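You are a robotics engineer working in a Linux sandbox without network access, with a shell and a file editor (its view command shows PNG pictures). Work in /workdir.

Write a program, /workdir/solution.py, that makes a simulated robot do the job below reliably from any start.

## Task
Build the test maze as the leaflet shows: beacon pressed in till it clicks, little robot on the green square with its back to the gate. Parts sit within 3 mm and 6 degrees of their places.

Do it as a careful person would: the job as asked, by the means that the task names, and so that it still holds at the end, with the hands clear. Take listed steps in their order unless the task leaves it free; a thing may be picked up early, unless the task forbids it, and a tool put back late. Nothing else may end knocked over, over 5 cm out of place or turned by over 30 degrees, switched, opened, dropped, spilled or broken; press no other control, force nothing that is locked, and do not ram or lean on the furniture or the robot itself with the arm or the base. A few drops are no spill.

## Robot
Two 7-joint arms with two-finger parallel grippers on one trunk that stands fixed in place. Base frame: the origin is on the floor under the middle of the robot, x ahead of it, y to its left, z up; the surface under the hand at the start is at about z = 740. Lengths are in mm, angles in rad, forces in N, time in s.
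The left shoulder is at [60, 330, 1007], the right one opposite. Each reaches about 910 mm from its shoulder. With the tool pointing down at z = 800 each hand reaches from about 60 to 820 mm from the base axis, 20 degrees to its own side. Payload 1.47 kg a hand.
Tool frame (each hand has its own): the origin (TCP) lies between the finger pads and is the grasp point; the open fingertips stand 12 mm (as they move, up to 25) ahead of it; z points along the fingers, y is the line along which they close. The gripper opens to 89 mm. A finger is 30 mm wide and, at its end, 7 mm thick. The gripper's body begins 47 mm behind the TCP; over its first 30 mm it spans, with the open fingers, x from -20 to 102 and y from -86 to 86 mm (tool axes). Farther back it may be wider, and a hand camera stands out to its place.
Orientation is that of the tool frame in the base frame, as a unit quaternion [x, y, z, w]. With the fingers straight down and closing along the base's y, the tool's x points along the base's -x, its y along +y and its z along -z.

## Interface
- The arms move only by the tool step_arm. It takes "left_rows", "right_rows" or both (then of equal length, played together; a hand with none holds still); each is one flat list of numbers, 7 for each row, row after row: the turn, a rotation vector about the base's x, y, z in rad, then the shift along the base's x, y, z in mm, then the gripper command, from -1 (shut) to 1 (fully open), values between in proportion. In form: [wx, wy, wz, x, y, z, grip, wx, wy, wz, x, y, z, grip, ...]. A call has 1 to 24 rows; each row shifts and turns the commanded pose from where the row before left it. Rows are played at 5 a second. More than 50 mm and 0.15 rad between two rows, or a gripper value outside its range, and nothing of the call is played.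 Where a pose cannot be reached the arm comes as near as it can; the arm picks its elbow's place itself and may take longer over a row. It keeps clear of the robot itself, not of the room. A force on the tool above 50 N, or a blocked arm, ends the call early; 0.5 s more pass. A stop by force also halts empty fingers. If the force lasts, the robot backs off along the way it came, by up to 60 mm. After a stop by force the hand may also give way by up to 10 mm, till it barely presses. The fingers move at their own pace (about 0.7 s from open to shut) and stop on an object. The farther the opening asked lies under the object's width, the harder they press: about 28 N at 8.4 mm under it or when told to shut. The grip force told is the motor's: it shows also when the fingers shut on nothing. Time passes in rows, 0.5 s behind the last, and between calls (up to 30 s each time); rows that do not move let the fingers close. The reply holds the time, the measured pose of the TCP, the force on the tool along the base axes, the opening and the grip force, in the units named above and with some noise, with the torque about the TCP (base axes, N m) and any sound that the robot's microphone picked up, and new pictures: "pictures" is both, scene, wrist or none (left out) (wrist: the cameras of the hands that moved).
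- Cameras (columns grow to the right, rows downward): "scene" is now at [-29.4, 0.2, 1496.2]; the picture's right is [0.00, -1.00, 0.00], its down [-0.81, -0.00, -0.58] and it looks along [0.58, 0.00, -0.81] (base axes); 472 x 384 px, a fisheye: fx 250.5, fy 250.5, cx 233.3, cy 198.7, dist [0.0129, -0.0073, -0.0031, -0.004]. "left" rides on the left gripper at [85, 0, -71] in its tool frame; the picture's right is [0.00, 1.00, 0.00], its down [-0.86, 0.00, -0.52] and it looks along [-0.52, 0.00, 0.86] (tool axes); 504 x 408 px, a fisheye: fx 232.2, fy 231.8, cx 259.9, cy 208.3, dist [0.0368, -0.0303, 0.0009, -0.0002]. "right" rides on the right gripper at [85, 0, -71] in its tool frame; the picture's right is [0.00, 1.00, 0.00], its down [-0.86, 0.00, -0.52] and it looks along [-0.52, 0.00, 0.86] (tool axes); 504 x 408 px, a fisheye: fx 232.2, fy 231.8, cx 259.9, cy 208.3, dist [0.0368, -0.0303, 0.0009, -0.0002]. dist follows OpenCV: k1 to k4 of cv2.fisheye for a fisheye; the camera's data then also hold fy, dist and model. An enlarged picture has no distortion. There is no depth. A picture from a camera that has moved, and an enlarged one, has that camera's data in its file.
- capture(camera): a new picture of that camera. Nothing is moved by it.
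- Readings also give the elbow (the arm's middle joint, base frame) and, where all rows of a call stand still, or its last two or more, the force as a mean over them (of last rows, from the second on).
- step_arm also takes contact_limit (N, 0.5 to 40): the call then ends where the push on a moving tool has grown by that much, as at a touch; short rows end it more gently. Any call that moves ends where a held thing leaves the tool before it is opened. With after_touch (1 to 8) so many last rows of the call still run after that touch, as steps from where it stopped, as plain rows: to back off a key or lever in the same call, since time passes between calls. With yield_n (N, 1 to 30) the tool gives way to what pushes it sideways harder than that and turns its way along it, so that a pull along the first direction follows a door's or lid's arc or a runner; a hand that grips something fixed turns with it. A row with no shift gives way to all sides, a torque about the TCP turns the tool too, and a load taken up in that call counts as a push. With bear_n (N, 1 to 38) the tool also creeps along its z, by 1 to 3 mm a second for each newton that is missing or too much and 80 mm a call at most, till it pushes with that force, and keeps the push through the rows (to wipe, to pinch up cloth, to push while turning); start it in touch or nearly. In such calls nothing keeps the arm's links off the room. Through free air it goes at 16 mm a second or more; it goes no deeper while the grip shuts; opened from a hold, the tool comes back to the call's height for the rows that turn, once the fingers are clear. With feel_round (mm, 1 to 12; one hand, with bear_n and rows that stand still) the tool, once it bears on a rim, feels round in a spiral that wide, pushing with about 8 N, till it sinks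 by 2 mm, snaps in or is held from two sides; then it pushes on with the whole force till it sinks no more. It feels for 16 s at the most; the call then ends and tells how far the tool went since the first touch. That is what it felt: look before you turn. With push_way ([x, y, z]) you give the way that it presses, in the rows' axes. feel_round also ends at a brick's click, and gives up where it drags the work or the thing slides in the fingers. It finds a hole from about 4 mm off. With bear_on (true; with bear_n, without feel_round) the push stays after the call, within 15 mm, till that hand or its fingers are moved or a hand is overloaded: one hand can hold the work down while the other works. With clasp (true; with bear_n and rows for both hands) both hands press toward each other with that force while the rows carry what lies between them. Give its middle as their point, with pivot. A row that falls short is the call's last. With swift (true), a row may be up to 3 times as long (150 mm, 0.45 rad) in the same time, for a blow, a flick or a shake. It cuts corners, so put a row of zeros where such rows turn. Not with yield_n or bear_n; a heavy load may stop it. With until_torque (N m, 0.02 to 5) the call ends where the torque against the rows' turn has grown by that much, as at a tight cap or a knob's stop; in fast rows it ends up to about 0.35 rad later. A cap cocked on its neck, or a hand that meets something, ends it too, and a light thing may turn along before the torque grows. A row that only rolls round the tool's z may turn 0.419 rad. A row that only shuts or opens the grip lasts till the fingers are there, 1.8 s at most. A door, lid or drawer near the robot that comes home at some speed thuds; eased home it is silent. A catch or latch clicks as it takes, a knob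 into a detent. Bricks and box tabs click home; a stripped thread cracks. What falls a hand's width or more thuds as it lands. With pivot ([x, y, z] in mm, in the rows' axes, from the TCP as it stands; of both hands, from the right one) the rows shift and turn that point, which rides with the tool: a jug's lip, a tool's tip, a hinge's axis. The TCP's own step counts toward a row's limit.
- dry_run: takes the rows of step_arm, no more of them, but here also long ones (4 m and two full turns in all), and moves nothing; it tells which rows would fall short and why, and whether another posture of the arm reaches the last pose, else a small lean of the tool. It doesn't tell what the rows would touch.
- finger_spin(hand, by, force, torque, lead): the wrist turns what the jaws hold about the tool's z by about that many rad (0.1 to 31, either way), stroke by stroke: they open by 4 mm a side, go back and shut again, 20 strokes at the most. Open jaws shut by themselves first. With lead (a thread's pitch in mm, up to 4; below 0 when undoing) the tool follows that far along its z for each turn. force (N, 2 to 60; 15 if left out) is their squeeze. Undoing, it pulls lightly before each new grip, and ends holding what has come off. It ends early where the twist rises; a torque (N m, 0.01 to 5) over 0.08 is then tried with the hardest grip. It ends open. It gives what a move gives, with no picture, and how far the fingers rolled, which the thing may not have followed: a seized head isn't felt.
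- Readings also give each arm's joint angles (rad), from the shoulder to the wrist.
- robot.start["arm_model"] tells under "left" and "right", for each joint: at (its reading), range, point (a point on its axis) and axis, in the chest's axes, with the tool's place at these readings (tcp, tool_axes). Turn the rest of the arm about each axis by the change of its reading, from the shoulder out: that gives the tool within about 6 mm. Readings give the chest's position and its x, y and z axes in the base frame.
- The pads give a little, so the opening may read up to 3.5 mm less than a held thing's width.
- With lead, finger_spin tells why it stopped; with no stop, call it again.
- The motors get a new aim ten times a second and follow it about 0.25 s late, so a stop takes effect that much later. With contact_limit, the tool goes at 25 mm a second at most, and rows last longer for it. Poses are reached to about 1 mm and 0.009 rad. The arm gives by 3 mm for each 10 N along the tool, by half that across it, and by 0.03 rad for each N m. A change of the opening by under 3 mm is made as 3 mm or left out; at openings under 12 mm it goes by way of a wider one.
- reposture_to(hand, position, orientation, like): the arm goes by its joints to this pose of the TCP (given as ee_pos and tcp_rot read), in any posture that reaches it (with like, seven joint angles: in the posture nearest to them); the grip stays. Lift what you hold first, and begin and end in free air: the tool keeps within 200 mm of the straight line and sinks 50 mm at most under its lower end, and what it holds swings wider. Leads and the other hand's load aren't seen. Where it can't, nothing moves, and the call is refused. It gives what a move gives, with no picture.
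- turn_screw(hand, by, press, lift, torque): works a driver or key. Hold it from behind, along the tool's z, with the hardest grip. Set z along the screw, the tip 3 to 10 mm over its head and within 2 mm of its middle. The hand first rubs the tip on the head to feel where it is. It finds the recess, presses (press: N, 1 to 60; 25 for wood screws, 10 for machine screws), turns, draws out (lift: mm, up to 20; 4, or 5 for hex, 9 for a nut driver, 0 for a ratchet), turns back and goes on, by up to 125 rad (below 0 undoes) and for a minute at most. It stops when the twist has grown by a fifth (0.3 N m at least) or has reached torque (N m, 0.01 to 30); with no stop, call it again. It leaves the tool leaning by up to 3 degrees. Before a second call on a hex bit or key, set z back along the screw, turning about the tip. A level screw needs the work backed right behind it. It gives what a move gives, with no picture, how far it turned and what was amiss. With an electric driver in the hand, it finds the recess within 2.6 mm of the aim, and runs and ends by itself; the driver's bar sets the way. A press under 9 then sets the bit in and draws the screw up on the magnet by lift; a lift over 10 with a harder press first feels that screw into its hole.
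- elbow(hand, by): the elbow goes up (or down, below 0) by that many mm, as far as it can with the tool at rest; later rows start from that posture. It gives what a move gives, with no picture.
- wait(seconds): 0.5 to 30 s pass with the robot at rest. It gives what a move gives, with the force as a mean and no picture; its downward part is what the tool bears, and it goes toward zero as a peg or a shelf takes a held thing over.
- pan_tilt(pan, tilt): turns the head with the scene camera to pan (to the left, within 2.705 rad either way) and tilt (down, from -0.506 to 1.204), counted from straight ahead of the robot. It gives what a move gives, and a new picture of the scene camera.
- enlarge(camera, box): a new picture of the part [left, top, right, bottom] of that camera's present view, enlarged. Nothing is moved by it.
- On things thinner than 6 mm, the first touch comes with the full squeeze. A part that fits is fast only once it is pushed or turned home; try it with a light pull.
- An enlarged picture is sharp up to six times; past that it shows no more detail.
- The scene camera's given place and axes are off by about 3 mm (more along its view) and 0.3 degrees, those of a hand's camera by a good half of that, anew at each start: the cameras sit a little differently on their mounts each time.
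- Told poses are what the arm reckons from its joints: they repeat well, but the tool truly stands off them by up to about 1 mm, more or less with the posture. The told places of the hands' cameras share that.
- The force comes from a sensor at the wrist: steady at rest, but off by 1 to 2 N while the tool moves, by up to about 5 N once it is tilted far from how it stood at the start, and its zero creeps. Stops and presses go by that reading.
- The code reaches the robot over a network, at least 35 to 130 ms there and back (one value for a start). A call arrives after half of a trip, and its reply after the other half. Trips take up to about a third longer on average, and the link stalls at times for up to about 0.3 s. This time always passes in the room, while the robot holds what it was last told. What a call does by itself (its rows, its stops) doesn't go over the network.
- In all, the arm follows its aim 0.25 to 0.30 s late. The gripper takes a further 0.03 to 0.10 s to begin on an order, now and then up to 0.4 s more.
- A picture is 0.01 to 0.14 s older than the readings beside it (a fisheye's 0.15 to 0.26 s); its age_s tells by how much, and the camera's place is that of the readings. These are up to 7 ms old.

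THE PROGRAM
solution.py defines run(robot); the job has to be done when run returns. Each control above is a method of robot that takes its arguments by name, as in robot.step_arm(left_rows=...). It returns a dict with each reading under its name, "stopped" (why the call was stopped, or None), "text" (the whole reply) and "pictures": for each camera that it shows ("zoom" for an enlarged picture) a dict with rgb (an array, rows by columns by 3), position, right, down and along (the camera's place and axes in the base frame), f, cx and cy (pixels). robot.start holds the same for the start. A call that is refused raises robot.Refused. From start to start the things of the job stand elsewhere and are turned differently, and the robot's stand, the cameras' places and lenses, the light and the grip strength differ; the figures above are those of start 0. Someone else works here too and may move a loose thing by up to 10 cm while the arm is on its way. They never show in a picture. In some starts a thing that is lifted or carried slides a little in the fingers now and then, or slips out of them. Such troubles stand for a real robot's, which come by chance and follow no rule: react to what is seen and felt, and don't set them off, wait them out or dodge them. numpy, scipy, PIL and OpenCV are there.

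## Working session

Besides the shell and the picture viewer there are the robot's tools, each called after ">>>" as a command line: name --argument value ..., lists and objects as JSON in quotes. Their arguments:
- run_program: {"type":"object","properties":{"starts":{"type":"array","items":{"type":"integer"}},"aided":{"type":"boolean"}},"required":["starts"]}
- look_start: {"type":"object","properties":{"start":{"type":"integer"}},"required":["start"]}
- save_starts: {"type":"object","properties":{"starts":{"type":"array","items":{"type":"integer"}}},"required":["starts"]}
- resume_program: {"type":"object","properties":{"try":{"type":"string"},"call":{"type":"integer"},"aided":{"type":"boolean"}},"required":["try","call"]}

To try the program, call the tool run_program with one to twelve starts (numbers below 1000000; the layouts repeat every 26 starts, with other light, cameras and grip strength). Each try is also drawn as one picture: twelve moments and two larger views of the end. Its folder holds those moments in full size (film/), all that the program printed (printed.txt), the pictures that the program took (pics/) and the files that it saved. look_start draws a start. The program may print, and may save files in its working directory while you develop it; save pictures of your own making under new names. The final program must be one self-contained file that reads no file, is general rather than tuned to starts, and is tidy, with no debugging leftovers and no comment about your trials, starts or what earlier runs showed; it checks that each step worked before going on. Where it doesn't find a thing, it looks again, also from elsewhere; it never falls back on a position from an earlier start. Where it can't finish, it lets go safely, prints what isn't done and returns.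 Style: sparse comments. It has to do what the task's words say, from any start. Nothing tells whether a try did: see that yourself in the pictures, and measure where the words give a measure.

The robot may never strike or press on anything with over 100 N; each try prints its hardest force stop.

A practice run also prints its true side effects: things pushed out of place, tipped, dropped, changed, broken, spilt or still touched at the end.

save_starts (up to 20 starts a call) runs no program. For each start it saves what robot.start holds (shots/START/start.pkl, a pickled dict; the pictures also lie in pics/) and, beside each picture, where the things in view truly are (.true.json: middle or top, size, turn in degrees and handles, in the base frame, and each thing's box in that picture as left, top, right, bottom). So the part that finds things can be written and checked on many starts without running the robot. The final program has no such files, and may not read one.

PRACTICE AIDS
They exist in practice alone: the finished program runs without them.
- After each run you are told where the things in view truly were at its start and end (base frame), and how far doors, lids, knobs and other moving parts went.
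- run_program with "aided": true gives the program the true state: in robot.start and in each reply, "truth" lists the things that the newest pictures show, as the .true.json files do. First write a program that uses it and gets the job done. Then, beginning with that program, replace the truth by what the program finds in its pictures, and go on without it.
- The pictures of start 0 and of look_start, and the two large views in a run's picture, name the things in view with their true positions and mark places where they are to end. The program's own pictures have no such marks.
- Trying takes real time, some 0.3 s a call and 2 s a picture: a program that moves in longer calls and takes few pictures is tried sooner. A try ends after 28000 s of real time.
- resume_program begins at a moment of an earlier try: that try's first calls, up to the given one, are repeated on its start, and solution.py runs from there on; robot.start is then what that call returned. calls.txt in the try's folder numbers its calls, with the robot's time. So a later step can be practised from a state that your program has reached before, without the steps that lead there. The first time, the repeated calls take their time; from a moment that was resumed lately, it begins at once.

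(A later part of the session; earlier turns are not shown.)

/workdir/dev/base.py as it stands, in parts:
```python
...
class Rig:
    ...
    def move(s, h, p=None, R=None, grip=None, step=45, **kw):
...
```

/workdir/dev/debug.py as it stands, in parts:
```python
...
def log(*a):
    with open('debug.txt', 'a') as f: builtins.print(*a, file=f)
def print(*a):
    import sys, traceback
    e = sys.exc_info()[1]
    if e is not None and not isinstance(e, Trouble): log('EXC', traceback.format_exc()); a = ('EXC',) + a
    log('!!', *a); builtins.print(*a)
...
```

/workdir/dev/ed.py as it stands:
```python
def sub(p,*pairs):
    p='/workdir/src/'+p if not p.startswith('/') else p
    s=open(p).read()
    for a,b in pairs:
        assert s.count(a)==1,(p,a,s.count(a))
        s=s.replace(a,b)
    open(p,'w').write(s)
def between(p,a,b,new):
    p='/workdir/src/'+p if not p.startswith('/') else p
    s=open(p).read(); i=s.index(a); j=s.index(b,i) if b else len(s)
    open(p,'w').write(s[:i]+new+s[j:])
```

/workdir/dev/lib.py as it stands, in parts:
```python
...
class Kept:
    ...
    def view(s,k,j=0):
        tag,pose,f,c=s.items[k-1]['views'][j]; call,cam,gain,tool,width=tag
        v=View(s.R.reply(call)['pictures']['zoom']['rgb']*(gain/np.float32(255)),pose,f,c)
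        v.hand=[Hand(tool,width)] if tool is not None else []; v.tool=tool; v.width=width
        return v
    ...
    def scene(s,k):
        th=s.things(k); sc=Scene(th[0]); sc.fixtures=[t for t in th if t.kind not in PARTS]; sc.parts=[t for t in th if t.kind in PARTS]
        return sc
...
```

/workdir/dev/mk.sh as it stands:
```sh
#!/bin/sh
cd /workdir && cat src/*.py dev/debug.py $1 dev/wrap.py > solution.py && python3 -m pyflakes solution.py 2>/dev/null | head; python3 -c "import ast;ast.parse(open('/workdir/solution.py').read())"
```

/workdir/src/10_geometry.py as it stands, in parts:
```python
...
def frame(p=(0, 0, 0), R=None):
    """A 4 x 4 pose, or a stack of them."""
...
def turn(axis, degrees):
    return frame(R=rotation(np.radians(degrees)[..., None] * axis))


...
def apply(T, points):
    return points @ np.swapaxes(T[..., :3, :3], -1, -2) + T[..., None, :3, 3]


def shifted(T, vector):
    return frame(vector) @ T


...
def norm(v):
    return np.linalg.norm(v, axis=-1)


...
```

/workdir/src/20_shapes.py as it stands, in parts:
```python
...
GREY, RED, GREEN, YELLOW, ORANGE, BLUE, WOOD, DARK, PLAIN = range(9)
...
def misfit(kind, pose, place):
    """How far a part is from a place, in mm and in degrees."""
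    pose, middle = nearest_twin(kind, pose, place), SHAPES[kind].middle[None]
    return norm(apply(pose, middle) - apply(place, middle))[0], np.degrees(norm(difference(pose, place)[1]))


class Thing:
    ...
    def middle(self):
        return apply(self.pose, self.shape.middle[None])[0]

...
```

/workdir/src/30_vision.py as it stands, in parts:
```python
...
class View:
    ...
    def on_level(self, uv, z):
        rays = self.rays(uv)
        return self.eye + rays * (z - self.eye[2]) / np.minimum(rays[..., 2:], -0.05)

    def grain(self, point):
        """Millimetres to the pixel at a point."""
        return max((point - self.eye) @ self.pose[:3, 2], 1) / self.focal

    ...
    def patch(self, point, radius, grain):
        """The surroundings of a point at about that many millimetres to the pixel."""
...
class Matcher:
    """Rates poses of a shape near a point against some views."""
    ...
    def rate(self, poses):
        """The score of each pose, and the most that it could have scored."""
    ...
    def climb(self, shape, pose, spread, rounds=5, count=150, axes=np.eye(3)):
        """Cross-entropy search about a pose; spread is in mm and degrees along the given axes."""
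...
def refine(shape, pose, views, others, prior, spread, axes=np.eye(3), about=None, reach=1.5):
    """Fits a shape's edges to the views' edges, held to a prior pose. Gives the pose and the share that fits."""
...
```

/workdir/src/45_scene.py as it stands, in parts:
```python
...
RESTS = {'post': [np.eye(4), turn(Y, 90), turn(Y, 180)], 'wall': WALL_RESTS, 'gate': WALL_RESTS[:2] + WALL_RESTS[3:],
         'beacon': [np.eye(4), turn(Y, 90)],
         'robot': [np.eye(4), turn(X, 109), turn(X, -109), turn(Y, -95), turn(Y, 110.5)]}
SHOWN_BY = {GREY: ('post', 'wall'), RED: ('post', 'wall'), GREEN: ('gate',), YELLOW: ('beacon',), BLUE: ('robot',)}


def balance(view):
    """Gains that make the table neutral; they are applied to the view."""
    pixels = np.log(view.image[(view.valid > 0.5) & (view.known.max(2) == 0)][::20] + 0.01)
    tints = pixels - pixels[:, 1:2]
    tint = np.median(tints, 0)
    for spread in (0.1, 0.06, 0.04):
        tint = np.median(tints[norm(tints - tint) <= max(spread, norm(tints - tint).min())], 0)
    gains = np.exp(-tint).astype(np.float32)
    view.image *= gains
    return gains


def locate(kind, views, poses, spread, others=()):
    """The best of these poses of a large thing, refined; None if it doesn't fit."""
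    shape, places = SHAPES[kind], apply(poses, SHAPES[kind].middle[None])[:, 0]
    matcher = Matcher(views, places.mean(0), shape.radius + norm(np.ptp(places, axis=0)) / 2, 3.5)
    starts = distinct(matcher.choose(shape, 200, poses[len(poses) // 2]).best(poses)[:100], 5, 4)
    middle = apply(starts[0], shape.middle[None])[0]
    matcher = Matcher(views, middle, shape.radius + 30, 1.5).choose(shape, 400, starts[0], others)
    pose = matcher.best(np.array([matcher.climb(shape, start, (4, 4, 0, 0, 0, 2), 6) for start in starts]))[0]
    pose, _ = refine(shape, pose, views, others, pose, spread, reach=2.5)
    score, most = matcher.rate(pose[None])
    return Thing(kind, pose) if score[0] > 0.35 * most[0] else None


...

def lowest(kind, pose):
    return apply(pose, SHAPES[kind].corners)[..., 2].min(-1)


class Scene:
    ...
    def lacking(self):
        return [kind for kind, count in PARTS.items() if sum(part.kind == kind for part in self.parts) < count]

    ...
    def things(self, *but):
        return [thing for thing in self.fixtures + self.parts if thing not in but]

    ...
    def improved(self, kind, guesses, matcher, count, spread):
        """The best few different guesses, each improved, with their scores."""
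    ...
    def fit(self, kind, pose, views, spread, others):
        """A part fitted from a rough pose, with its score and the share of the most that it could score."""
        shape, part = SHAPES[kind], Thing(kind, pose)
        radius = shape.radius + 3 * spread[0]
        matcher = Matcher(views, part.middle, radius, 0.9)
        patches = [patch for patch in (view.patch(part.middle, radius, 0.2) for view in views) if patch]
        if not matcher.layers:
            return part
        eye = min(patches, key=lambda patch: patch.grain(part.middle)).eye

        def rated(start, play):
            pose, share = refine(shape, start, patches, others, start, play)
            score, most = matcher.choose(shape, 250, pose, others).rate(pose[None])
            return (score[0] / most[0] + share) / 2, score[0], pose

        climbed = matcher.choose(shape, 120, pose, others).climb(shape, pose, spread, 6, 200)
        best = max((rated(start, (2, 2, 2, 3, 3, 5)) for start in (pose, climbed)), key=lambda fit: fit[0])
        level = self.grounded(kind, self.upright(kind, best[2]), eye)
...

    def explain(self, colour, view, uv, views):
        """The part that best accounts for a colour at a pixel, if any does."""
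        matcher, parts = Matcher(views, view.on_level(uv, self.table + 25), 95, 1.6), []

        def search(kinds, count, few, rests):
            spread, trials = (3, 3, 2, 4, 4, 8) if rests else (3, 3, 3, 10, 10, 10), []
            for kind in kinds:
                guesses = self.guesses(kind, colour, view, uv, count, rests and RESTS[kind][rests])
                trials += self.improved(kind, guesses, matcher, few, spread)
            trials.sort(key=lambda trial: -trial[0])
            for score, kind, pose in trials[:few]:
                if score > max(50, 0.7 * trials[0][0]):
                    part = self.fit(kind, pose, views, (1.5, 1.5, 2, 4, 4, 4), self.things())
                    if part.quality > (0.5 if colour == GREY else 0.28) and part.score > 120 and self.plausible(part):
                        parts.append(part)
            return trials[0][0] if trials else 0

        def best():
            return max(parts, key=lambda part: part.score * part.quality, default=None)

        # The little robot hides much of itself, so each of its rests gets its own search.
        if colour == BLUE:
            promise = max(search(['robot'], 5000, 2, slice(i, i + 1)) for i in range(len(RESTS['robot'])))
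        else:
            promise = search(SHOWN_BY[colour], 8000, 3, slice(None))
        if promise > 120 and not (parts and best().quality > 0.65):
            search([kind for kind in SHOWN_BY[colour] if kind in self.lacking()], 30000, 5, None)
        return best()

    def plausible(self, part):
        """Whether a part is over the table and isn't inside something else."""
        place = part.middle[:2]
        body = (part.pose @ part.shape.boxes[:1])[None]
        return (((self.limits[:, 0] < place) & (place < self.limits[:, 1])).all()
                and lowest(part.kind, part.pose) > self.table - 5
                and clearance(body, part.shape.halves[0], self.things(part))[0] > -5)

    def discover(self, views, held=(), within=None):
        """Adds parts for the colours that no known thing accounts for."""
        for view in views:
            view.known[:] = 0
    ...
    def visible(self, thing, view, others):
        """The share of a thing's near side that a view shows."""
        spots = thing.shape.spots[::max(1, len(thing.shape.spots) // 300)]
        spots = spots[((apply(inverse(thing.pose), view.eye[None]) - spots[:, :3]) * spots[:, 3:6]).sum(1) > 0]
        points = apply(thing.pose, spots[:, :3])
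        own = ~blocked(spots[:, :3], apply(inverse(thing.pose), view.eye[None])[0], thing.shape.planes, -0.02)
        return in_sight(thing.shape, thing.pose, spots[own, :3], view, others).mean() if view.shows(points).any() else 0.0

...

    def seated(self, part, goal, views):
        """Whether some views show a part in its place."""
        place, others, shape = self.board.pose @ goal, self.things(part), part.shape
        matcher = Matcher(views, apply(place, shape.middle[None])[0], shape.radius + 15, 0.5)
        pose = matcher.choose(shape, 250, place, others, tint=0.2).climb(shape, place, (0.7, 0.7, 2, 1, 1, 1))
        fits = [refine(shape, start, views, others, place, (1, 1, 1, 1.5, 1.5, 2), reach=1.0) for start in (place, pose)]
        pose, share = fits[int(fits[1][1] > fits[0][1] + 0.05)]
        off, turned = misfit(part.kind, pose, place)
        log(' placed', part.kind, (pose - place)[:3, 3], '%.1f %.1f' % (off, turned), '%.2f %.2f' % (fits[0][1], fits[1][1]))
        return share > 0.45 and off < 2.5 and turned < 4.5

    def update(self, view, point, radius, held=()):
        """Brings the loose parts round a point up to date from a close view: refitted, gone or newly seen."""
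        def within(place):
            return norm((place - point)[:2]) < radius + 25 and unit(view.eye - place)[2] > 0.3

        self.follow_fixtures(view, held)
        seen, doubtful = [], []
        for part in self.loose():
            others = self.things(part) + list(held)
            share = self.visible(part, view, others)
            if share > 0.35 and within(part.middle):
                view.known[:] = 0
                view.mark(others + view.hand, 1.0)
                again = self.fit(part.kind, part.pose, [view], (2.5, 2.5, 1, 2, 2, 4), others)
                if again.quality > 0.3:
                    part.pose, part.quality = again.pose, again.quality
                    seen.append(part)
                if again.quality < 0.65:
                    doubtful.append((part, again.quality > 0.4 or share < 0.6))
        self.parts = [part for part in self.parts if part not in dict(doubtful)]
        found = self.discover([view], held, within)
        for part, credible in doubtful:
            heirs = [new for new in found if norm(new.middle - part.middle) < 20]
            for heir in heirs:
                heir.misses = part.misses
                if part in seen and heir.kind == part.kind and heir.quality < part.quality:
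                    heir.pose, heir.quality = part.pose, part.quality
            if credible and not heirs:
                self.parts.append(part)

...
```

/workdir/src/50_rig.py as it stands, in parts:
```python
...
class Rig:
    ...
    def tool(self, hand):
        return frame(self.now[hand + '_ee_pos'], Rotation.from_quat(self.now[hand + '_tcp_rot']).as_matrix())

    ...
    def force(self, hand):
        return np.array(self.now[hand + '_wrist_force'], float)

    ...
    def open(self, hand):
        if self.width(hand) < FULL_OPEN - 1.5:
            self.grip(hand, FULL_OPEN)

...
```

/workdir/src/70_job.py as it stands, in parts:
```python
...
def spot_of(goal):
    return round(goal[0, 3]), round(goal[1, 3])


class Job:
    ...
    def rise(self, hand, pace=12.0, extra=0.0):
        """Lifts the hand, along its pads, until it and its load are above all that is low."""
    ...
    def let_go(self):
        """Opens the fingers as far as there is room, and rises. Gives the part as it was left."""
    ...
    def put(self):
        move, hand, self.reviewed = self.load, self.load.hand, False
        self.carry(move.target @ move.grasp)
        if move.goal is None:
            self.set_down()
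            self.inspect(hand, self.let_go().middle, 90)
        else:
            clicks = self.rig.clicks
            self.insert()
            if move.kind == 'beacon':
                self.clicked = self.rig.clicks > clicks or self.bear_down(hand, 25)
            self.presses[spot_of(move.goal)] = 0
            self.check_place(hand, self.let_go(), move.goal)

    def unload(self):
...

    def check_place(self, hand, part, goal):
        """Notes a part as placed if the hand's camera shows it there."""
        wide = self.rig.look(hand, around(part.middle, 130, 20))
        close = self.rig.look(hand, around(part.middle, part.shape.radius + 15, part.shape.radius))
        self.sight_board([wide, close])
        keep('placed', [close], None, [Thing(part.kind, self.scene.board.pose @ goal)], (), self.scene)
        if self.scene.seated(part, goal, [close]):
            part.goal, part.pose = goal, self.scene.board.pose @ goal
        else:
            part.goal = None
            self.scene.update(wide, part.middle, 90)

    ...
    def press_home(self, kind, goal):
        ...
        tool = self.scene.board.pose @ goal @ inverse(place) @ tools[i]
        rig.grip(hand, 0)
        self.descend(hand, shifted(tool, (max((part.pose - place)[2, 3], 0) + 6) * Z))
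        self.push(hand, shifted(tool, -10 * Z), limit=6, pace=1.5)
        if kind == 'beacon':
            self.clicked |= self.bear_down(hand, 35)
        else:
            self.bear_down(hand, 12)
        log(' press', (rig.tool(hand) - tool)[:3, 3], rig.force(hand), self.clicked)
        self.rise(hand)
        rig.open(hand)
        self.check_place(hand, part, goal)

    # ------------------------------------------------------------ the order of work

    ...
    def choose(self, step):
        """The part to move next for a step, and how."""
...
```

View /workdir/pics/a.png

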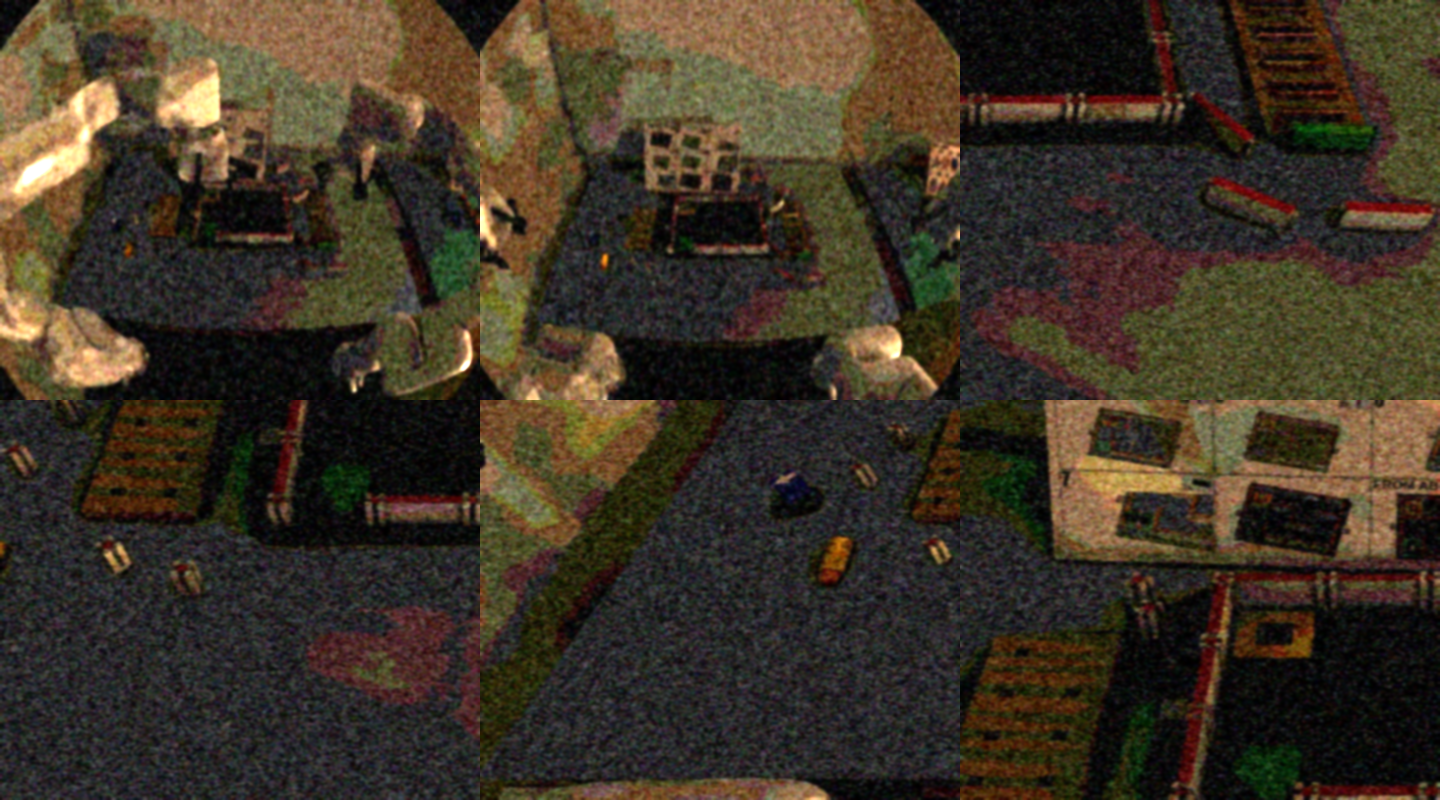

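```bash
cd /workdir; export OMP_NUM_THREADS=1; cat > /tmp/e.py <<'EOF'
exec(open('/workdir/dev/ed.py').read())
between('45_scene.py','def balance(view):','def locate(','''def balance(view):
    """Gains that make the table a neutral middle grey; they are applied to the view."""
    pixels = np.log(view.image[(view.valid > 0.5) & (view.known.max(2) == 0)][::20] + 0.01)
    tints = pixels - pixels[:, 1:2]
    tint = np.median(tints, 0)
    for spread in (0.1, 0.06, 0.04):
        table = norm(tints - tint) <= max(spread, norm(tints - tint).min())
        tint = np.median(tints[table], 0)
    gains = (TABLE_GREY * np.exp(-tint - np.median(pixels[table, 1]))).astype(np.float32)
    view.image *= gains
    return gains


''')
sub('45_scene.py',("BLUE: ('robot',)}\n","BLUE: ('robot',)}\nTABLE_GREY = 0.46\n"),
('''def lowest(kind, pose):''','''def turned_robot(pose, degrees):
    """The little robot turned about the long axis of its body, which then looks much the same."""
    return pose @ frame(-6.7 * X) @ turn(Z, degrees) @ frame(6.7 * X)


def lowest(kind, pose):'''))
between('45_scene.py','    def explain(self','    def plausible(','''    def explain(self, colour, view, uv, views):
        """The part that best accounts for a colour at a pixel, if any does."""
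        matcher, parts = Matcher(views, view.on_level(uv, self.table + 25), 95, 1.6), []

        def consider(kind, pose):
            part = self.fit(kind, pose, views, (1.5, 1.5, 2, 4, 4, 4), self.things())
            if part.quality > (0.5 if colour == GREY else 0.28) and part.score > 120 and self.plausible(part):
                parts.append(part)

        def search(kinds, count, few, rests):
            spread, trials = (3, 3, 2, 4, 4, 8) if rests else (3, 3, 3, 10, 10, 10), []
            for kind in kinds:
                guesses = self.guesses(kind, colour, view, uv, count, rests and RESTS[kind][rests])
                trials += self.improved(kind, guesses, matcher, few, spread)
            trials.sort(key=lambda trial: -trial[0])
            for score, kind, pose in trials[:few]:
                if score > max(50, 0.7 * trials[0][0]):
                    consider(kind, pose)
            return trials[0][0] if trials else 0

        def best():
            return max(parts, key=lambda part: part.score * part.quality ** 2, default=None)

        def wanting():
            return not parts or best().quality < 0.65

        # The little robot hides much of itself, so each of its rests gets its own search.
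        if colour == BLUE:
            promise = max(search(['robot'], 5000, 2, slice(i, i + 1)) for i in range(len(RESTS['robot'])))
        else:
            promise = search(SHOWN_BY[colour], 8000, 3, slice(None))
            if parts and wanting():
                search([best().kind], 12000, 4, slice(None))
        if promise > 120 and wanting():
            search([kind for kind in SHOWN_BY[colour] if kind in self.lacking()], 30000, 5, None)
        if parts and colour == BLUE:
            for pose in turned_robot(best().pose, np.array([90, 180, 270])):
                consider('robot', pose)
        return best()

''')
between('45_scene.py','    def seated(self','    def update(','''    def seated(self, part, goal, views):
        """Whether some views show a part in its place, and not raised or back to front."""
        place, others, shape = self.board.pose @ goal, self.things(part), part.shape
        matcher = Matcher(views, apply(place, shape.middle[None])[0], shape.radius + 45, 0.5)
        pose = matcher.choose(shape, 250, place, others, tint=0.2).climb(shape, place, (0.7, 0.7, 2, 1, 1, 1))
        fits = [refine(shape, start, views, others, place, (1, 1, 1, 1.5, 1.5, 2), reach=1.0) for start in (place, pose)]
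        pose, share = fits[int(fits[1][1] > fits[0][1] + 0.05)]
        off, turned = misfit(part.kind, pose, place)
        raised = shifted(pose, np.r_[0, 4:41][:, None] * Z)
        rating, *rivals = np.divide(*matcher.choose(shape, 250, pose, others).rate(raised))
        if part.kind == 'robot':
            pose = turned_robot(pose, 180)
            rivals += list(np.divide(*matcher.choose(shape, 250, pose, others).rate(pose[None])))
        log(' placed', part.kind, (pose - place)[:3, 3], '%.1f %.1f' % (off, turned), '%.2f %.2f' % (fits[0][1], fits[1][1]), 'all %.2f rival %.2f' % (rating, max(rivals)))
        return share > 0.45 and off < 2.5 and turned < 4.5 and rating > max(0.45, *rivals)

''')
sub('70_job.py',
('''            self.presses[spot_of(move.goal)] = 0
            self.check_place(hand, self.let_go(), move.goal)
''','''            self.presses[spot_of(move.goal)], proud = 0, self.proud()
            self.check_place(hand, self.let_go(), move.goal, proud)
'''),
('''    def check_place(self, hand, part, goal):
        """Notes a part as placed if the hand's camera shows it there."""''','''    def check_place(self, hand, part, goal, proud=0.0):
        """Notes a part as placed if the hand's camera shows it there and the hand didn't feel it stand proud."""'''),
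('''        if self.scene.seated(part, goal, [close]):''','''        if proud < 3.5 and self.scene.seated(part, goal, [close]):'''),
('''        log(' press', (rig.tool(hand) - tool)[:3, 3], rig.force(hand), self.clicked)
        self.rise(hand)
        rig.open(hand)
        self.check_place(hand, part, goal)
''','''        log(' press', (rig.tool(hand) - tool)[:3, 3], rig.force(hand), self.clicked)
        proud = (rig.tool(hand) - tool)[2, 3]
        self.rise(hand)
        rig.open(hand)
        self.check_place(hand, part, goal, proud)
'''))
EOF
python3 /tmp/e.py; grep -h ' press ' runs/02[3456]_*/debug.txt | head -20; grep -h -A1 ' seat ' runs/026_*/debug.txt | grep -B1 release | grep seat | awk '{print $0}' | head -60 | cut -c1-70 | sort -t']' -k1,1 | tail -5
```

```text
 press [ 8.97 -3.54  0.87] [-8.8  2.1 35.2] 0
 press [ 9.06 -3.24  0.54] [-8.6  2.2 35.7] 0
 press [ 9.53 -3.1   0.92] [-7.2  2.2 35.1] 0
 press [ 4.59 -1.95  0.07] [-16.8   5.1  36.9] 1
 press [ 8.89 -3.51  0.94] [-6.6  2.7 35.2] 0
 press [ 9.51 -4.36  1.05] [-6.9  2.5 34.7] 0
 press [ 9.08 -2.92  0.67] [-7.6  2.5 35.2] 0
 press [ 9.66 -3.66  1.45] [-9.4  3.3 35.9] 0
 seat 9 [-0.76  0.35 -0.78] [-0.8  0.   0.4] True
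 seat 9 [0.08 0.14 0.38] [ 0.  -0.1  1.1] True
 seat 9 [0.26 0.16 0.42] [ 0.1 -0.5  0.9] True
 seat 9 [0.3  0.1  0.96] [0.1 0.  0. ] True
 seat 9 [0.38 0.   0.22] [-0.2 -0.1  0.8] True
```

```bash
cd /workdir; export OMP_NUM_THREADS=1; cat > /tmp/c.py <<'EOF'
import glob,re,collections,numpy as np
D=collections.defaultdict(list)
for f in glob.glob('/workdir/runs/02[56]_*/debug.txt'):
    last=None
    for l in open(f):
        if l.startswith((' seat',' felt')): last=float(re.findall(r'\[(.*?)\]',l)[0].split()[2])
        elif l.startswith(' placed') and last is not None: D[l.split()[1]].append(last); last=None
        elif l.startswith('MOVE'): last=None
for k,v in D.items(): print(k,len(v),np.round(np.sort(v)[[0,1,len(v)//2,-4,-3,-2,-1]],1))
EOF
python3 /tmp/c.py; (python3 -u dev/detect.py 3 5 9 11 12 4 > /tmp/det.txt 2>&1; cat /tmp/det.txt)
```

```text
post 75 [-6.9 -2.   0.1  0.8  1.   1.   1.6]
beacon 11 [-0.8  0.4  0.7  1.   1.2  1.2  1.3]
wall 66 [-1.1 -0.5  0.   0.6  0.6  0.6  0.7]
robot 11 [-1.  -0.7 -0.4  0.   0.1  0.3  2.1]
gate 10 [-0.6 -0.3 -0.   0.1  0.2  0.4 27. ]
3 t 1.8 12.3 [-592  633] [('leaf', 174.0, 30.0, -1.7), ('wall', -2.0, -301.0, 0.0), ('post', -16.0, 300.0, -0.0)]
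   MISSING wall [ 416. -232.  758.] -91.0 0
   EXTRA wall at [401, -231, 758] 3.0 q 0.59
5 t 1.9 13.9 [-636  637] [('leaf', 196.0, 16.0, 1.8), ('wall', -1.0, -301.0, 0.0), ('post', -16.0, 300.0, -0.0)]
9 t 1.8 11.3 [-634  592] [('leaf', 170.0, 43.0, -0.3), ('wall', -2.0, -300.0, 0.1), ('post', -16.0, 300.0, -0.0)]
   off post [376. 324. 763.] [-14.6  -1.1   0.3] lean 4.1 0 q 0.64
   off beacon [578. 151. 752.] [-0.5 -0.3  3.6] lean 89.6 89 q 0.65
11 t 1.8 13.1 [-638  540] [('leaf', 190.0, -22.0, 3.5), ('wall', -1.0, -300.0, -0.0), ('post', -16.0, 300.0, 0.0)]
   EXTRA gate at [497, -314, 757] 90.0 q 0.83
12 t 1.9 12.5 [-592  627] [('leaf', 192.0, 46.0, -2.3), ('wall', -1.0, -301.0, 0.1), ('post', -16.0, 300.0, -0.0)]
   off robot [326. 179. 766.] [13.6  4.7  0.9] lean 6.2 0 q 0.61
4 t 1.8 13.4 [-633  589] [('leaf', 196.0, -0.0, 0.0), ('wall', -1.0, -300.0, 0.3), ('post', -16.0, 300.0, 0.0)]
   off post [778. 123. 763.] [-1.  0. -0.] lean 0.0 0 q 0.49
   off gate [ 366. -343.  758.] [-4.2  3.2  0.6] lean 0.0 0 q 0.70
   EXTRA beacon at [777, 50, 752] 90.0 q 0.69
```

```bash
cd /workdir; export OMP_NUM_THREADS=1; cat > /tmp/e.py <<'EOF'
exec(open('/workdir/dev/ed.py').read())
sub('45_scene.py',('''        eye = min(patches, key=lambda patch: patch.grain(part.middle)).eye
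''','''        eye = max(patches, key=lambda patch: self.visible(part, patch, others) / patch.grain(part.middle)).eye
'''))
EOF
python3 /tmp/e.py; (python3 -u dev/detect.py 3 5 9 11 12 4 10 > /tmp/det.txt 2>&1 &  python3 -u dev/detect.py 0 1 2 6 7 8 9 > /tmp/det2.txt 2>&1; wait; cat /tmp/det.txt /tmp/det2.txt)
```

```text
3 t 2.1 13.5 [-592  633] [('leaf', 174.0, 30.0, -1.7), ('wall', -2.0, -301.0, 0.0), ('post', -16.0, 300.0, -0.0)]
5 t 2.0 14.2 [-636  637] [('leaf', 196.0, 16.0, 1.8), ('wall', -1.0, -301.0, 0.0), ('post', -16.0, 300.0, -0.0)]
9 t 2.0 11.3 [-634  592] [('leaf', 170.0, 43.0, -0.3), ('wall', -2.0, -300.0, 0.1), ('post', -16.0, 300.0, -0.0)]
   off beacon [578. 151. 752.] [-0.5 -0.3  3.6] lean 89.6 89 q 0.65
11 t 1.8 13.1 [-638  540] [('leaf', 190.0, -22.0, 3.5), ('wall', -1.0, -300.0, -0.0), ('post', -16.0, 300.0, 0.0)]
   EXTRA gate at [497, -314, 757] 90.0 q 0.83
12 t 1.9 12.1 [-592  627] [('leaf', 192.0, 46.0, -2.3), ('wall', -1.0, -301.0, 0.1), ('post', -16.0, 300.0, -0.0)]
4 t 1.8 12.6 [-633  589] [('leaf', 196.0, -0.0, 0.0), ('wall', -1.0, -300.0, 0.3), ('post', -16.0, 300.0, 0.0)]
   off post [778. 123. 763.] [-1.  0. -0.] lean 0.0 0 q 0.49
   EXTRA beacon at [777, 50, 752] 90.0 q 0.69
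10 t 1.8 12.3 [-629  638] [('leaf', 199.0, 3.0, 1.2), ('wall', -2.0, -301.0, -0.0), ('post', -16.0, 300.0, -0.0)]
   off post [623. 206. 766.] [-1.6  0.4 -2.9] lean 0.8 0 q 0.71
   EXTRA post at [502, 250, 766] 88.0 q 0.56
0 t 2.2 13.0 [-638  619] [('leaf', 191.0, 120.0, -3.1), ('wall', -1.0, -301.0, 0.1), ('post', -16.0, 300.0, -0.0)]
1 t 2.0 14.0 [-628  634] [('leaf', 176.0, 26.0, 3.2), ('wall', -1.0, -299.0, 0.1), ('post', -16.0, 300.0, 0.0)]
2 t 2.0 14.6 [-641  630] [('leaf', 192.0, 58.0, -0.5), ('wall', -2.0, -301.0, -0.1), ('post', -16.0, 300.0, 0.0)]
6 t 1.8 11.3 [-538  640] [('leaf', 178.0, 45.0, -1.1), ('wall', -1.0, -300.0, 0.1), ('post', -16.0, 300.0, -0.0)]
7 t 1.9 14.7 [-588  648] [('leaf', 198.0, 69.0, -0.1), ('wall', -1.0, -300.0, 0.0), ('post', -16.0, 300.0, -0.0)]
8 t 1.8 12.5 [-636  633] [('leaf', 196.0, -0.0, 0.0), ('wall', -1.0, -299.0, 0.0), ('post', -16.0, 300.0, -0.0)]
9 t 1.8 10.8 [-634  592] [('leaf', 170.0, 43.0, -0.3), ('wall', -2.0, -300.0, 0.1), ('post', -16.0, 300.0, -0.0)]
```

```bash
cd /workdir; sh dev/mk.sh; grep -v '^   \[k\|  board\|  descend\|  load\|  seen\|  carried\| aim \|  grip\|  release\|  fits\| placed\| dip\| seat\|  bear' runs/026_start86/debug.txt | cut -c1-420 | head -30
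```

```text
survey [615.87   0.46 754.33] ['board', 'leaflet', 'wall holder', 'post holder'] [('beacon at [658, 0, 780]', 0, 0.76), ('gate at [374, -352, 757]', 0, 0.88), ('robot at [353, 144, 765]', 0, 0.64), ('wall at [812, -280, 757]', 0, 0.75), ('wall at [527, -402, 757]', 0, 0.86), ('wall at [673, -438, 757]', 0, 0.76), ('wall at [351, -146, 757]', 0, 0.8), ('wall at [780, -167, 757]', 0, 0.72), ('post at [622, 218, 762]', 
MOVE beacon at [658, 0, 780] 0 [('left', 24, 0, 6.1)] 30.1
MOVE post at [509, 514, 762] 0 [('left', 16, 0, 0.2)] 67.7
MOVE post at [578, 467, 762] 0 [('left', 16, 0, 0.2)] 114.4
MOVE post at [427, 357, 762] 0 [('left', 16, 0, 0.3)] 156.7
MOVE post at [622, 218, 762] 0 [('left', 16, 0, 0.3)] 199.9
MOVE post at [426, 175, 763] 0 [('right', 16, 0, 0.3)] 242.0
MOVE wall at [351, -146, 757] 0 [('left', 10, 0, 0.3)] 294.1
!! No way was found to bring a post.
MOVE beacon at [656, -4, 790] 0 [('left', 24, 0, 1.7)] 360.8
MOVE beacon at [658, -1, 781] 2 [('right', 24, 0, 7.9)] 366.8
MOVE post at [407, -20, 762] 0 [('left', 16, 0, 0.4)] 428.7
MOVE beacon at [351, -153, 751] 90 [('right', 24, 0, 2.8)] 471.4
      >> heard: snap
MOVE wall at [575, 450, 757] 0 [('left', 10, 0, 1.8)] 532.8
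MOVE wall at [812, -280, 757] 0 [('right', 10, 0, 0.7)] 590.2
MOVE wall at [527, -402, 757] 0 [('right', 10, 0, 0.4)] 642.4
      >> heard: thud
      >> stopped in row 11 (right hand): the held thing left the tool; the commanded pose is now the measured one
!! The wall slipped out.
MOVE wall at [673, -438, 757] 0 [('right', 10, 0, 0.3)] 688.0
MOVE wall at [781, -167, 757] 0 [('right', 74, 0, 4.3), ('right', 10, 0, 0.3)] 740.8
MOVE wall at [650, -450, 757] 0 [('right', 10, 0, 0.3)] 782.9
      >> stopped in row 11 (right hand): the held thing left the tool; the commanded pose is now the measured one
!! The wall slipped out.
MOVE wall at [653, -302, 766] 2 [('right', 10, 0, 0.4)] 828.1
MOVE wall at [526, -219, 744] 90 [('right', 74, 0, 6.3), ('left', 10, 0, 0.5)] 875.6
MOVE wall at [528, -221, 744] 90 [('right', 74, 0, 8.3), ('left', 10, 0, 0.5)] 884.5
MOVE wall at [350, -150, 758] 0 [('left', 10, 0, 0.5)] 930.6
MOVE wall at [534, -368, 744] 90 [('right', 74, 0, 5.6), ('right', 10, 0, 0.3)] 987.9
```

>>> run_program --starts '[2608,7811,2704,80,5233,2603]' --aided true

```text
start 2608: the program ran to its end; ended at 1020 s after 637 calls; force stops 0; side effects: none; picture: runs/031_start2608/film.png
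truly, at the start (base frame, mm): maze post middle [577.0, 467.0, 763.0], turned 73.0 degrees; maze post middle [622.0, 217.0, 763.0], turned 28.0 degrees; maze post middle [407.0, -20.0, 763.0], turned 45.0 degrees; maze post middle [428.0, 356.0, 763.0], turned -85.0 degrees; maze post middle [427.0, 175.0, 763.0], turned -16.0 degrees; maze post middle [510.0, 513.0, 763.0], turned -2.0 degrees; maze wall middle [351.0, -146.0, 758.0], turned 17.0 degrees; maze wall middle [672.0, -438.0, 758.0], turned 90.0 degrees; maze wall middle [534.0, -370.0, 745.0], turned -170.0 degrees; maze wall middle [780.0, -168.0, 758.0], turned 109.0 degrees; maze wall middle [811.0, -281.0, 758.0], turned -1.0 degrees; maze wall middle [527.0, -403.0, 758.0], turned 4.0 degrees; green gate middle [374.0, -352.0, 758.0], turned 143.0 degrees; little robot middle [354.0, 144.0, 766.0], turned 17.0 degrees; beacon middle [658.0, 0.0, 781.0], turned 60.0 degrees; post holder middle [600.0, 300.0, 748.0], turned -90.0 degrees
truly, at the end (base frame, mm): maze post middle [658.0, 84.0, 768.0], turned 92.0 degrees; maze post middle [658.0, 0.0, 768.0], turned 90.0 degrees; maze post middle [658.0, -84.0, 768.0], turned 0.0 degrees; maze post middle [574.0, 0.0, 768.0], turned -90.0 degrees; maze post middle [574.0, -84.0, 768.0], turned -90.0 degrees; maze post middle [574.0, 84.0, 768.0], turned 0.0 degrees; maze wall middle [658.0, 126.0, 773.0], turned 90.0 degrees; maze wall middle [658.0, -126.0, 773.0], turned -90.0 degrees; maze wall middle [617.0, 0.0, 773.0], turned -180.0 degrees; maze wall middle [575.0, -41.0, 773.0], turned -90.0 degrees; maze wall middle [659.0, 42.0, 773.0], turned 90.0 degrees; maze wall middle [532.0, 84.0, 773.0], turned 0.0 degrees; green gate middle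 [490.0, 126.0, 773.0], turned 90.0 degrees; little robot middle [535.0, 126.0, 781.0], turned -89.0 degrees; beacon middle [700.0, 126.0, 781.0], turned -71.0 degrees
The beacon slipped out.
real 896 cpu 120 calls 638 clock 1020

start 7811: the program ran to its end; ended at 938 s after 590 calls; force stops 0; side effects: none; picture: runs/031_start7811/film.png
truly, at the start (base frame, mm): maze post middle [569.0, 329.0, 763.0], turned 27.0 degrees; maze post middle [802.0, 150.0, 763.0], turned -149.0 degrees; maze post middle [462.0, 189.0, 763.0], turned 153.0 degrees; maze post middle [443.0, 81.0, 763.0], turned 128.0 degrees; maze post middle [795.0, 196.0, 763.0], turned 173.0 degrees; maze post middle [759.0, 115.0, 763.0], turned 65.0 degrees; maze wall middle [589.0, -325.0, 758.0], turned -23.0 degrees; maze wall middle [691.0, -315.0, 758.0], turned -139.0 degrees; maze wall middle [374.0, -202.0, 758.0], turned -99.0 degrees; maze wall middle [411.0, -451.0, 758.0], turned 6.0 degrees; maze wall middle [642.0, -531.0, 758.0], turned 120.0 degrees; maze wall middle [876.0, -440.0, 758.0], turned -118.0 degrees; green gate middle [506.0, -320.0, 745.0], turned 32.0 degrees; little robot middle [375.0, -21.0, 766.0], turned 71.0 degrees; beacon middle [439.0, 233.0, 752.0], turned -171.0 degrees; wall holder middle [615.0, -400.0, 747.0], turned -90.0 degrees
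truly, at the end (base frame, mm): maze post middle [574.0, -16.0, 768.0], turned 0.0 degrees; maze post middle [658.0, -100.0, 768.0], turned -90.0 degrees; maze post middle [574.0, -100.0, 768.0], turned 90.0 degrees; maze post middle [658.0, -184.0, 768.0], turned 90.0 degrees; maze post middle [658.0, -16.0, 768.0], turned -180.0 degrees; maze post middle [574.0, -184.0, 768.0], turned -2.0 degrees; maze wall middle [659.0, -58.0, 773.0], turned 90.0 degrees; maze wall middle [532.0, -16.0, 773.0], turned 180.0 degrees; maze wall middle [659.0, 26.0, 773.0], turned -90.0 degrees; maze wall middle [574.0, -142.0, 773.0], turned 91.0 degrees; maze wall middle [658.0, -226.0, 773.0], turned -90.0 degrees; maze wall middle [616.0, -100.0, 773.0], turned 0.0 degrees; green gate middle [490.0, 26.0, 773.0], turned 90.0 degrees; little robot middle [534.0, 26.0, 781.0], turned -90.0 degrees; beacon middle [700.0, 26.0, 781.0], turned -119.0 degrees
The gate slipped out.
real 808 cpu 98 calls 591 clock 938

start 2704: the program ran to its end; ended at 966 s after 604 calls; force stops 0; side effects: none; picture: runs/031_start2704/film.png
truly, at the start (base frame, mm): maze post middle [413.0, 236.0, 763.0], turned 91.0 degrees; maze post middle [562.0, 420.0, 763.0], turned -31.0 degrees; maze post middle [638.0, 397.0, 763.0], turned -11.0 degrees; maze post middle [707.0, 224.0, 763.0], turned 160.0 degrees; maze post middle [746.0, 238.0, 763.0], turned -23.0 degrees; maze post middle [439.0, 303.0, 763.0], turned 137.0 degrees; maze wall middle [389.0, -220.0, 758.0], turned 60.0 degrees; maze wall middle [698.0, -238.0, 763.0], turned -59.0 degrees; maze wall middle [874.0, -180.0, 758.0], turned 118.0 degrees; maze wall middle [480.0, -211.0, 758.0],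 turned 35.0 degrees; maze wall middle [376.0, -325.0, 758.0], turned 87.0 degrees; maze wall middle [786.0, -277.0, 758.0], turned -78.0 degrees; green gate middle [464.0, -304.0, 758.0], turned -93.0 degrees; little robot middle [530.0, 497.0, 766.0], turned 47.0 degrees; beacon middle [435.0, 416.0, 752.0], turned -176.0 degrees; wall holder middle [615.0, -300.0, 747.0], turned -90.0 degrees
truly, at the end (base frame, mm): maze post middle [574.0, -84.0, 768.0], turned 0.0 degrees; maze post middle [574.0, 0.0, 768.0], turned 90.0 degrees; maze post middle [574.0, 84.0, 768.0], turned 0.0 degrees; maze post middle [658.0, -84.0, 768.0], turned 90.0 degrees; maze post middle [658.0, 0.0, 768.0], turned 0.0 degrees; maze post middle [658.0, 84.0, 768.0], turned 90.0 degrees; maze wall middle [659.0, 42.0, 773.0], turned 90.0 degrees; maze wall middle [659.0, 126.0, 773.0], turned -90.0 degrees; maze wall middle [533.0, 84.0, 773.0], turned 0.0 degrees; maze wall middle [658.0, -126.0, 773.0], turned 90.0 degrees; maze wall middle [574.0, -42.0, 773.0], turned -90.0 degrees; green gate middle [490.0, 126.0, 773.0], turned -90.0 degrees; little robot middle [535.0, 125.0, 781.0], turned -90.0 degrees; beacon middle [700.0, 126.0, 781.0], turned -149.0 degrees
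The post slipped out.
The wall slipped out.
real 853 cpu 96 calls 605 clock 966

start 80: the program ran to its end; ended at 1019 s after 613 calls; force stops 0; side effects: none; picture: runs/031_start80/film.png
truly, at the start (base frame, mm): maze post middle [547.0, 422.0, 763.0], turned 140.0 degrees; maze post middle [655.0, 450.0, 763.0], turned -129.0 degrees; maze post middle [589.0, 395.0, 763.0], turned 64.0 degrees; maze post middle [396.0, 38.0, 763.0], turned -135.0 degrees; maze post middle [608.0, 214.0, 763.0], turned -92.0 degrees; maze post middle [502.0, 425.0, 763.0], turned 134.0 degrees; maze wall middle [439.0, -296.0, 745.0], turned -62.0 degrees; maze wall middle [536.0, -439.0, 758.0], turned -132.0 degrees; maze wall middle [868.0, -225.0, 758.0], turned 136.0 degrees; maze wall middle [368.0, -129.0, 758.0], turned 113.0 degrees; maze wall middle [488.0, -227.0, 758.0], turned 1.0 degrees; maze wall middle [632.0, -384.0, 758.0], turned 170.0 degrees; green gate middle [711.0, -221.0, 758.0], turned -8.0 degrees; little robot middle [338.0, 115.0, 766.0], turned 171.0 degrees; beacon middle [762.0, 351.0, 752.0], turned 24.0 degrees; post holder middle [600.0, 300.0, 748.0], turned -90.0 degrees
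truly, at the end (base frame, mm): maze post middle [574.0, 0.0, 768.0], turned 90.0 degrees; maze post middle [574.0, 84.0, 768.0], turned 179.0 degrees; maze post middle [658.0, 0.0, 768.0], turned 90.0 degrees; maze post middle [658.0, -84.0, 768.0], turned 0.0 degrees; maze post middle [574.0, -84.0, 768.0], turned -90.0 degrees; maze post middle [658.0, 84.0, 768.0], turned 90.0 degrees; maze wall middle [617.0, 0.0, 773.0], turned 0.0 degrees; maze wall middle [658.0, -126.0, 773.0], turned -90.0 degrees; maze wall middle [575.0, -43.0, 773.0], turned 90.0 degrees; maze wall middle [658.0, 126.0, 773.0], turned 90.0 degrees; maze wall middle [659.0, 42.0, 773.0], turned -90.0 degrees; maze wall middle [532.0, 84.0, 773.0], turned -180.0 degrees; green gate middle [490.0, 126.0, 773.0], turned 90.0 degrees; little robot middle [534.0, 125.0, 781.0], turned -90.0 degrees; beacon middle [700.0, 126.0, 781.0], turned -152.0 degrees
The arm refuses the way.
real 875 cpu 91 calls 614 clock 1019

start 5233: the program ran to its end; ended at 930 s after 563 calls; force stops 0; side effects: none; picture: runs/031_start5233/film.png
truly, at the start (base frame, mm): maze post middle [553.0, 448.0, 763.0], turned 9.0 degrees; maze post middle [702.0, 546.0, 763.0], turned -108.0 degrees; maze post middle [701.0, 268.0, 763.0], turned -66.0 degrees; maze post middle [640.0, 457.0, 763.0], turned 139.0 degrees; maze post middle [781.0, -52.0, 763.0], turned 88.0 degrees; maze wall middle [470.0, -317.0, 745.0], turned 170.0 degrees; maze wall middle [414.0, 65.0, 758.0], turned 26.0 degrees; maze wall middle [835.0, -159.0, 758.0], turned -95.0 degrees; maze wall middle [396.0, -124.0, 758.0], turned -45.0 degrees; maze wall middle [898.0, -238.0, 758.0], turned -114.0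 degrees; maze wall middle [568.0, -380.0, 758.0], turned -70.0 degrees; green gate middle [616.0, -175.0, 765.0], turned -83.0 degrees; little robot middle [790.0, 406.0, 766.0], turned 173.0 degrees; beacon middle [377.0, 257.0, 752.0], turned 92.0 degrees
truly, at the end (base frame, mm): maze post middle [658.0, 50.0, 768.0], turned 0.0 degrees; maze post middle [574.0, 134.0, 768.0], turned -90.0 degrees; maze post middle [574.0, -34.0, 768.0], turned 0.0 degrees; maze post middle [658.0, 134.0, 768.0], turned 0.0 degrees; maze post middle [574.0, 50.0, 768.0], turned 90.0 degrees; maze post middle [658.0, -34.0, 768.0], turned 90.0 degrees; maze wall middle [658.0, -75.0, 773.0], turned -90.0 degrees; maze wall middle [658.0, 176.0, 773.0], turned 90.0 degrees; maze wall middle [617.0, 50.0, 773.0], turned -180.0 degrees; maze wall middle [532.0, 134.0, 773.0], turned 0.0 degrees; maze wall middle [574.0, 9.0, 773.0], turned -90.0 degrees; maze wall middle [658.0, 92.0, 773.0], turned 90.0 degrees; green gate middle [490.0, 176.0, 773.0], turned 90.0 degrees; little robot middle [532.0, 177.0, 781.0], turned -90.0 degrees; beacon middle [700.0, 176.0, 781.0], turned -121.0 degrees
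real 765 cpu 82 calls 564 clock 930

start 2603: the program ran to its end; ended at 941 s after 569 calls; force stops 0; side effects: none; picture: runs/031_start2603/film.png
truly, at the start (base frame, mm): maze post middle [585.0, 247.0, 763.0], turned -76.0 degrees; maze post middle [691.0, 444.0, 763.0], turned -9.0 degrees; maze post middle [545.0, 497.0, 763.0], turned 54.0 degrees; maze post middle [623.0, 264.0, 763.0], turned 31.0 degrees; maze post middle [738.0, 437.0, 763.0], turned -45.0 degrees; maze post middle [469.0, 328.0, 763.0], turned 43.0 degrees; maze wall middle [416.0, -232.0, 758.0], turned -91.0 degrees; maze wall middle [519.0, -380.0, 758.0], turned 51.0 degrees; maze wall middle [637.0, -313.0, 763.0], turned -138.0 degrees; maze wall middle [584.0, -154.0, 758.0], turned 4.0 degrees; maze wall middle [893.0, -223.0, 758.0], turned -63.0 degrees; maze wall middle [817.0, -212.0, 764.0], turned 5.0 degrees; green gate middle [413.0, -53.0, 758.0], turned -124.0 degrees; little robot middle [422.0, 149.0, 766.0], turned 167.0 degrees; beacon middle [500.0, 109.0, 752.0], turned 73.0 degrees; post holder middle [650.0, 350.0, 748.0], turned -90.0 degrees
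truly, at the end (base frame, mm): maze post middle [708.0, -34.0, 768.0], turned 0.0 degrees; maze post middle [708.0, 134.0, 768.0], turned 0.0 degrees; maze post middle [624.0, 134.0, 768.0], turned 0.0 degrees; maze post middle [624.0, -34.0, 768.0], turned 90.0 degrees; maze post middle [624.0, 50.0, 768.0], turned -90.0 degrees; maze post middle [708.0, 50.0, 768.0], turned -90.0 degrees; maze wall middle [709.0, 92.0, 773.0], turned -90.0 degrees; maze wall middle [709.0, -76.0, 773.0], turned 90.0 degrees; maze wall middle [624.0, 8.0, 773.0], turned -90.0 degrees; maze wall middle [709.0, 176.0, 773.0], turned -90.0 degrees; maze wall middle [666.0, 50.0, 773.0], turned 0.0 degrees; maze wall middle [583.0, 134.0, 773.0], turned 0.0 degrees; green gate middle [541.0, 176.0, 773.0], turned -90.0 degrees; little robot middle [583.0, 177.0, 781.0], turned -90.0 degrees; beacon middle [750.0, 176.0, 781.0], turned 157.0 degrees
The wall slipped out.
real 765 cpu 81 calls 570 clock 940
```

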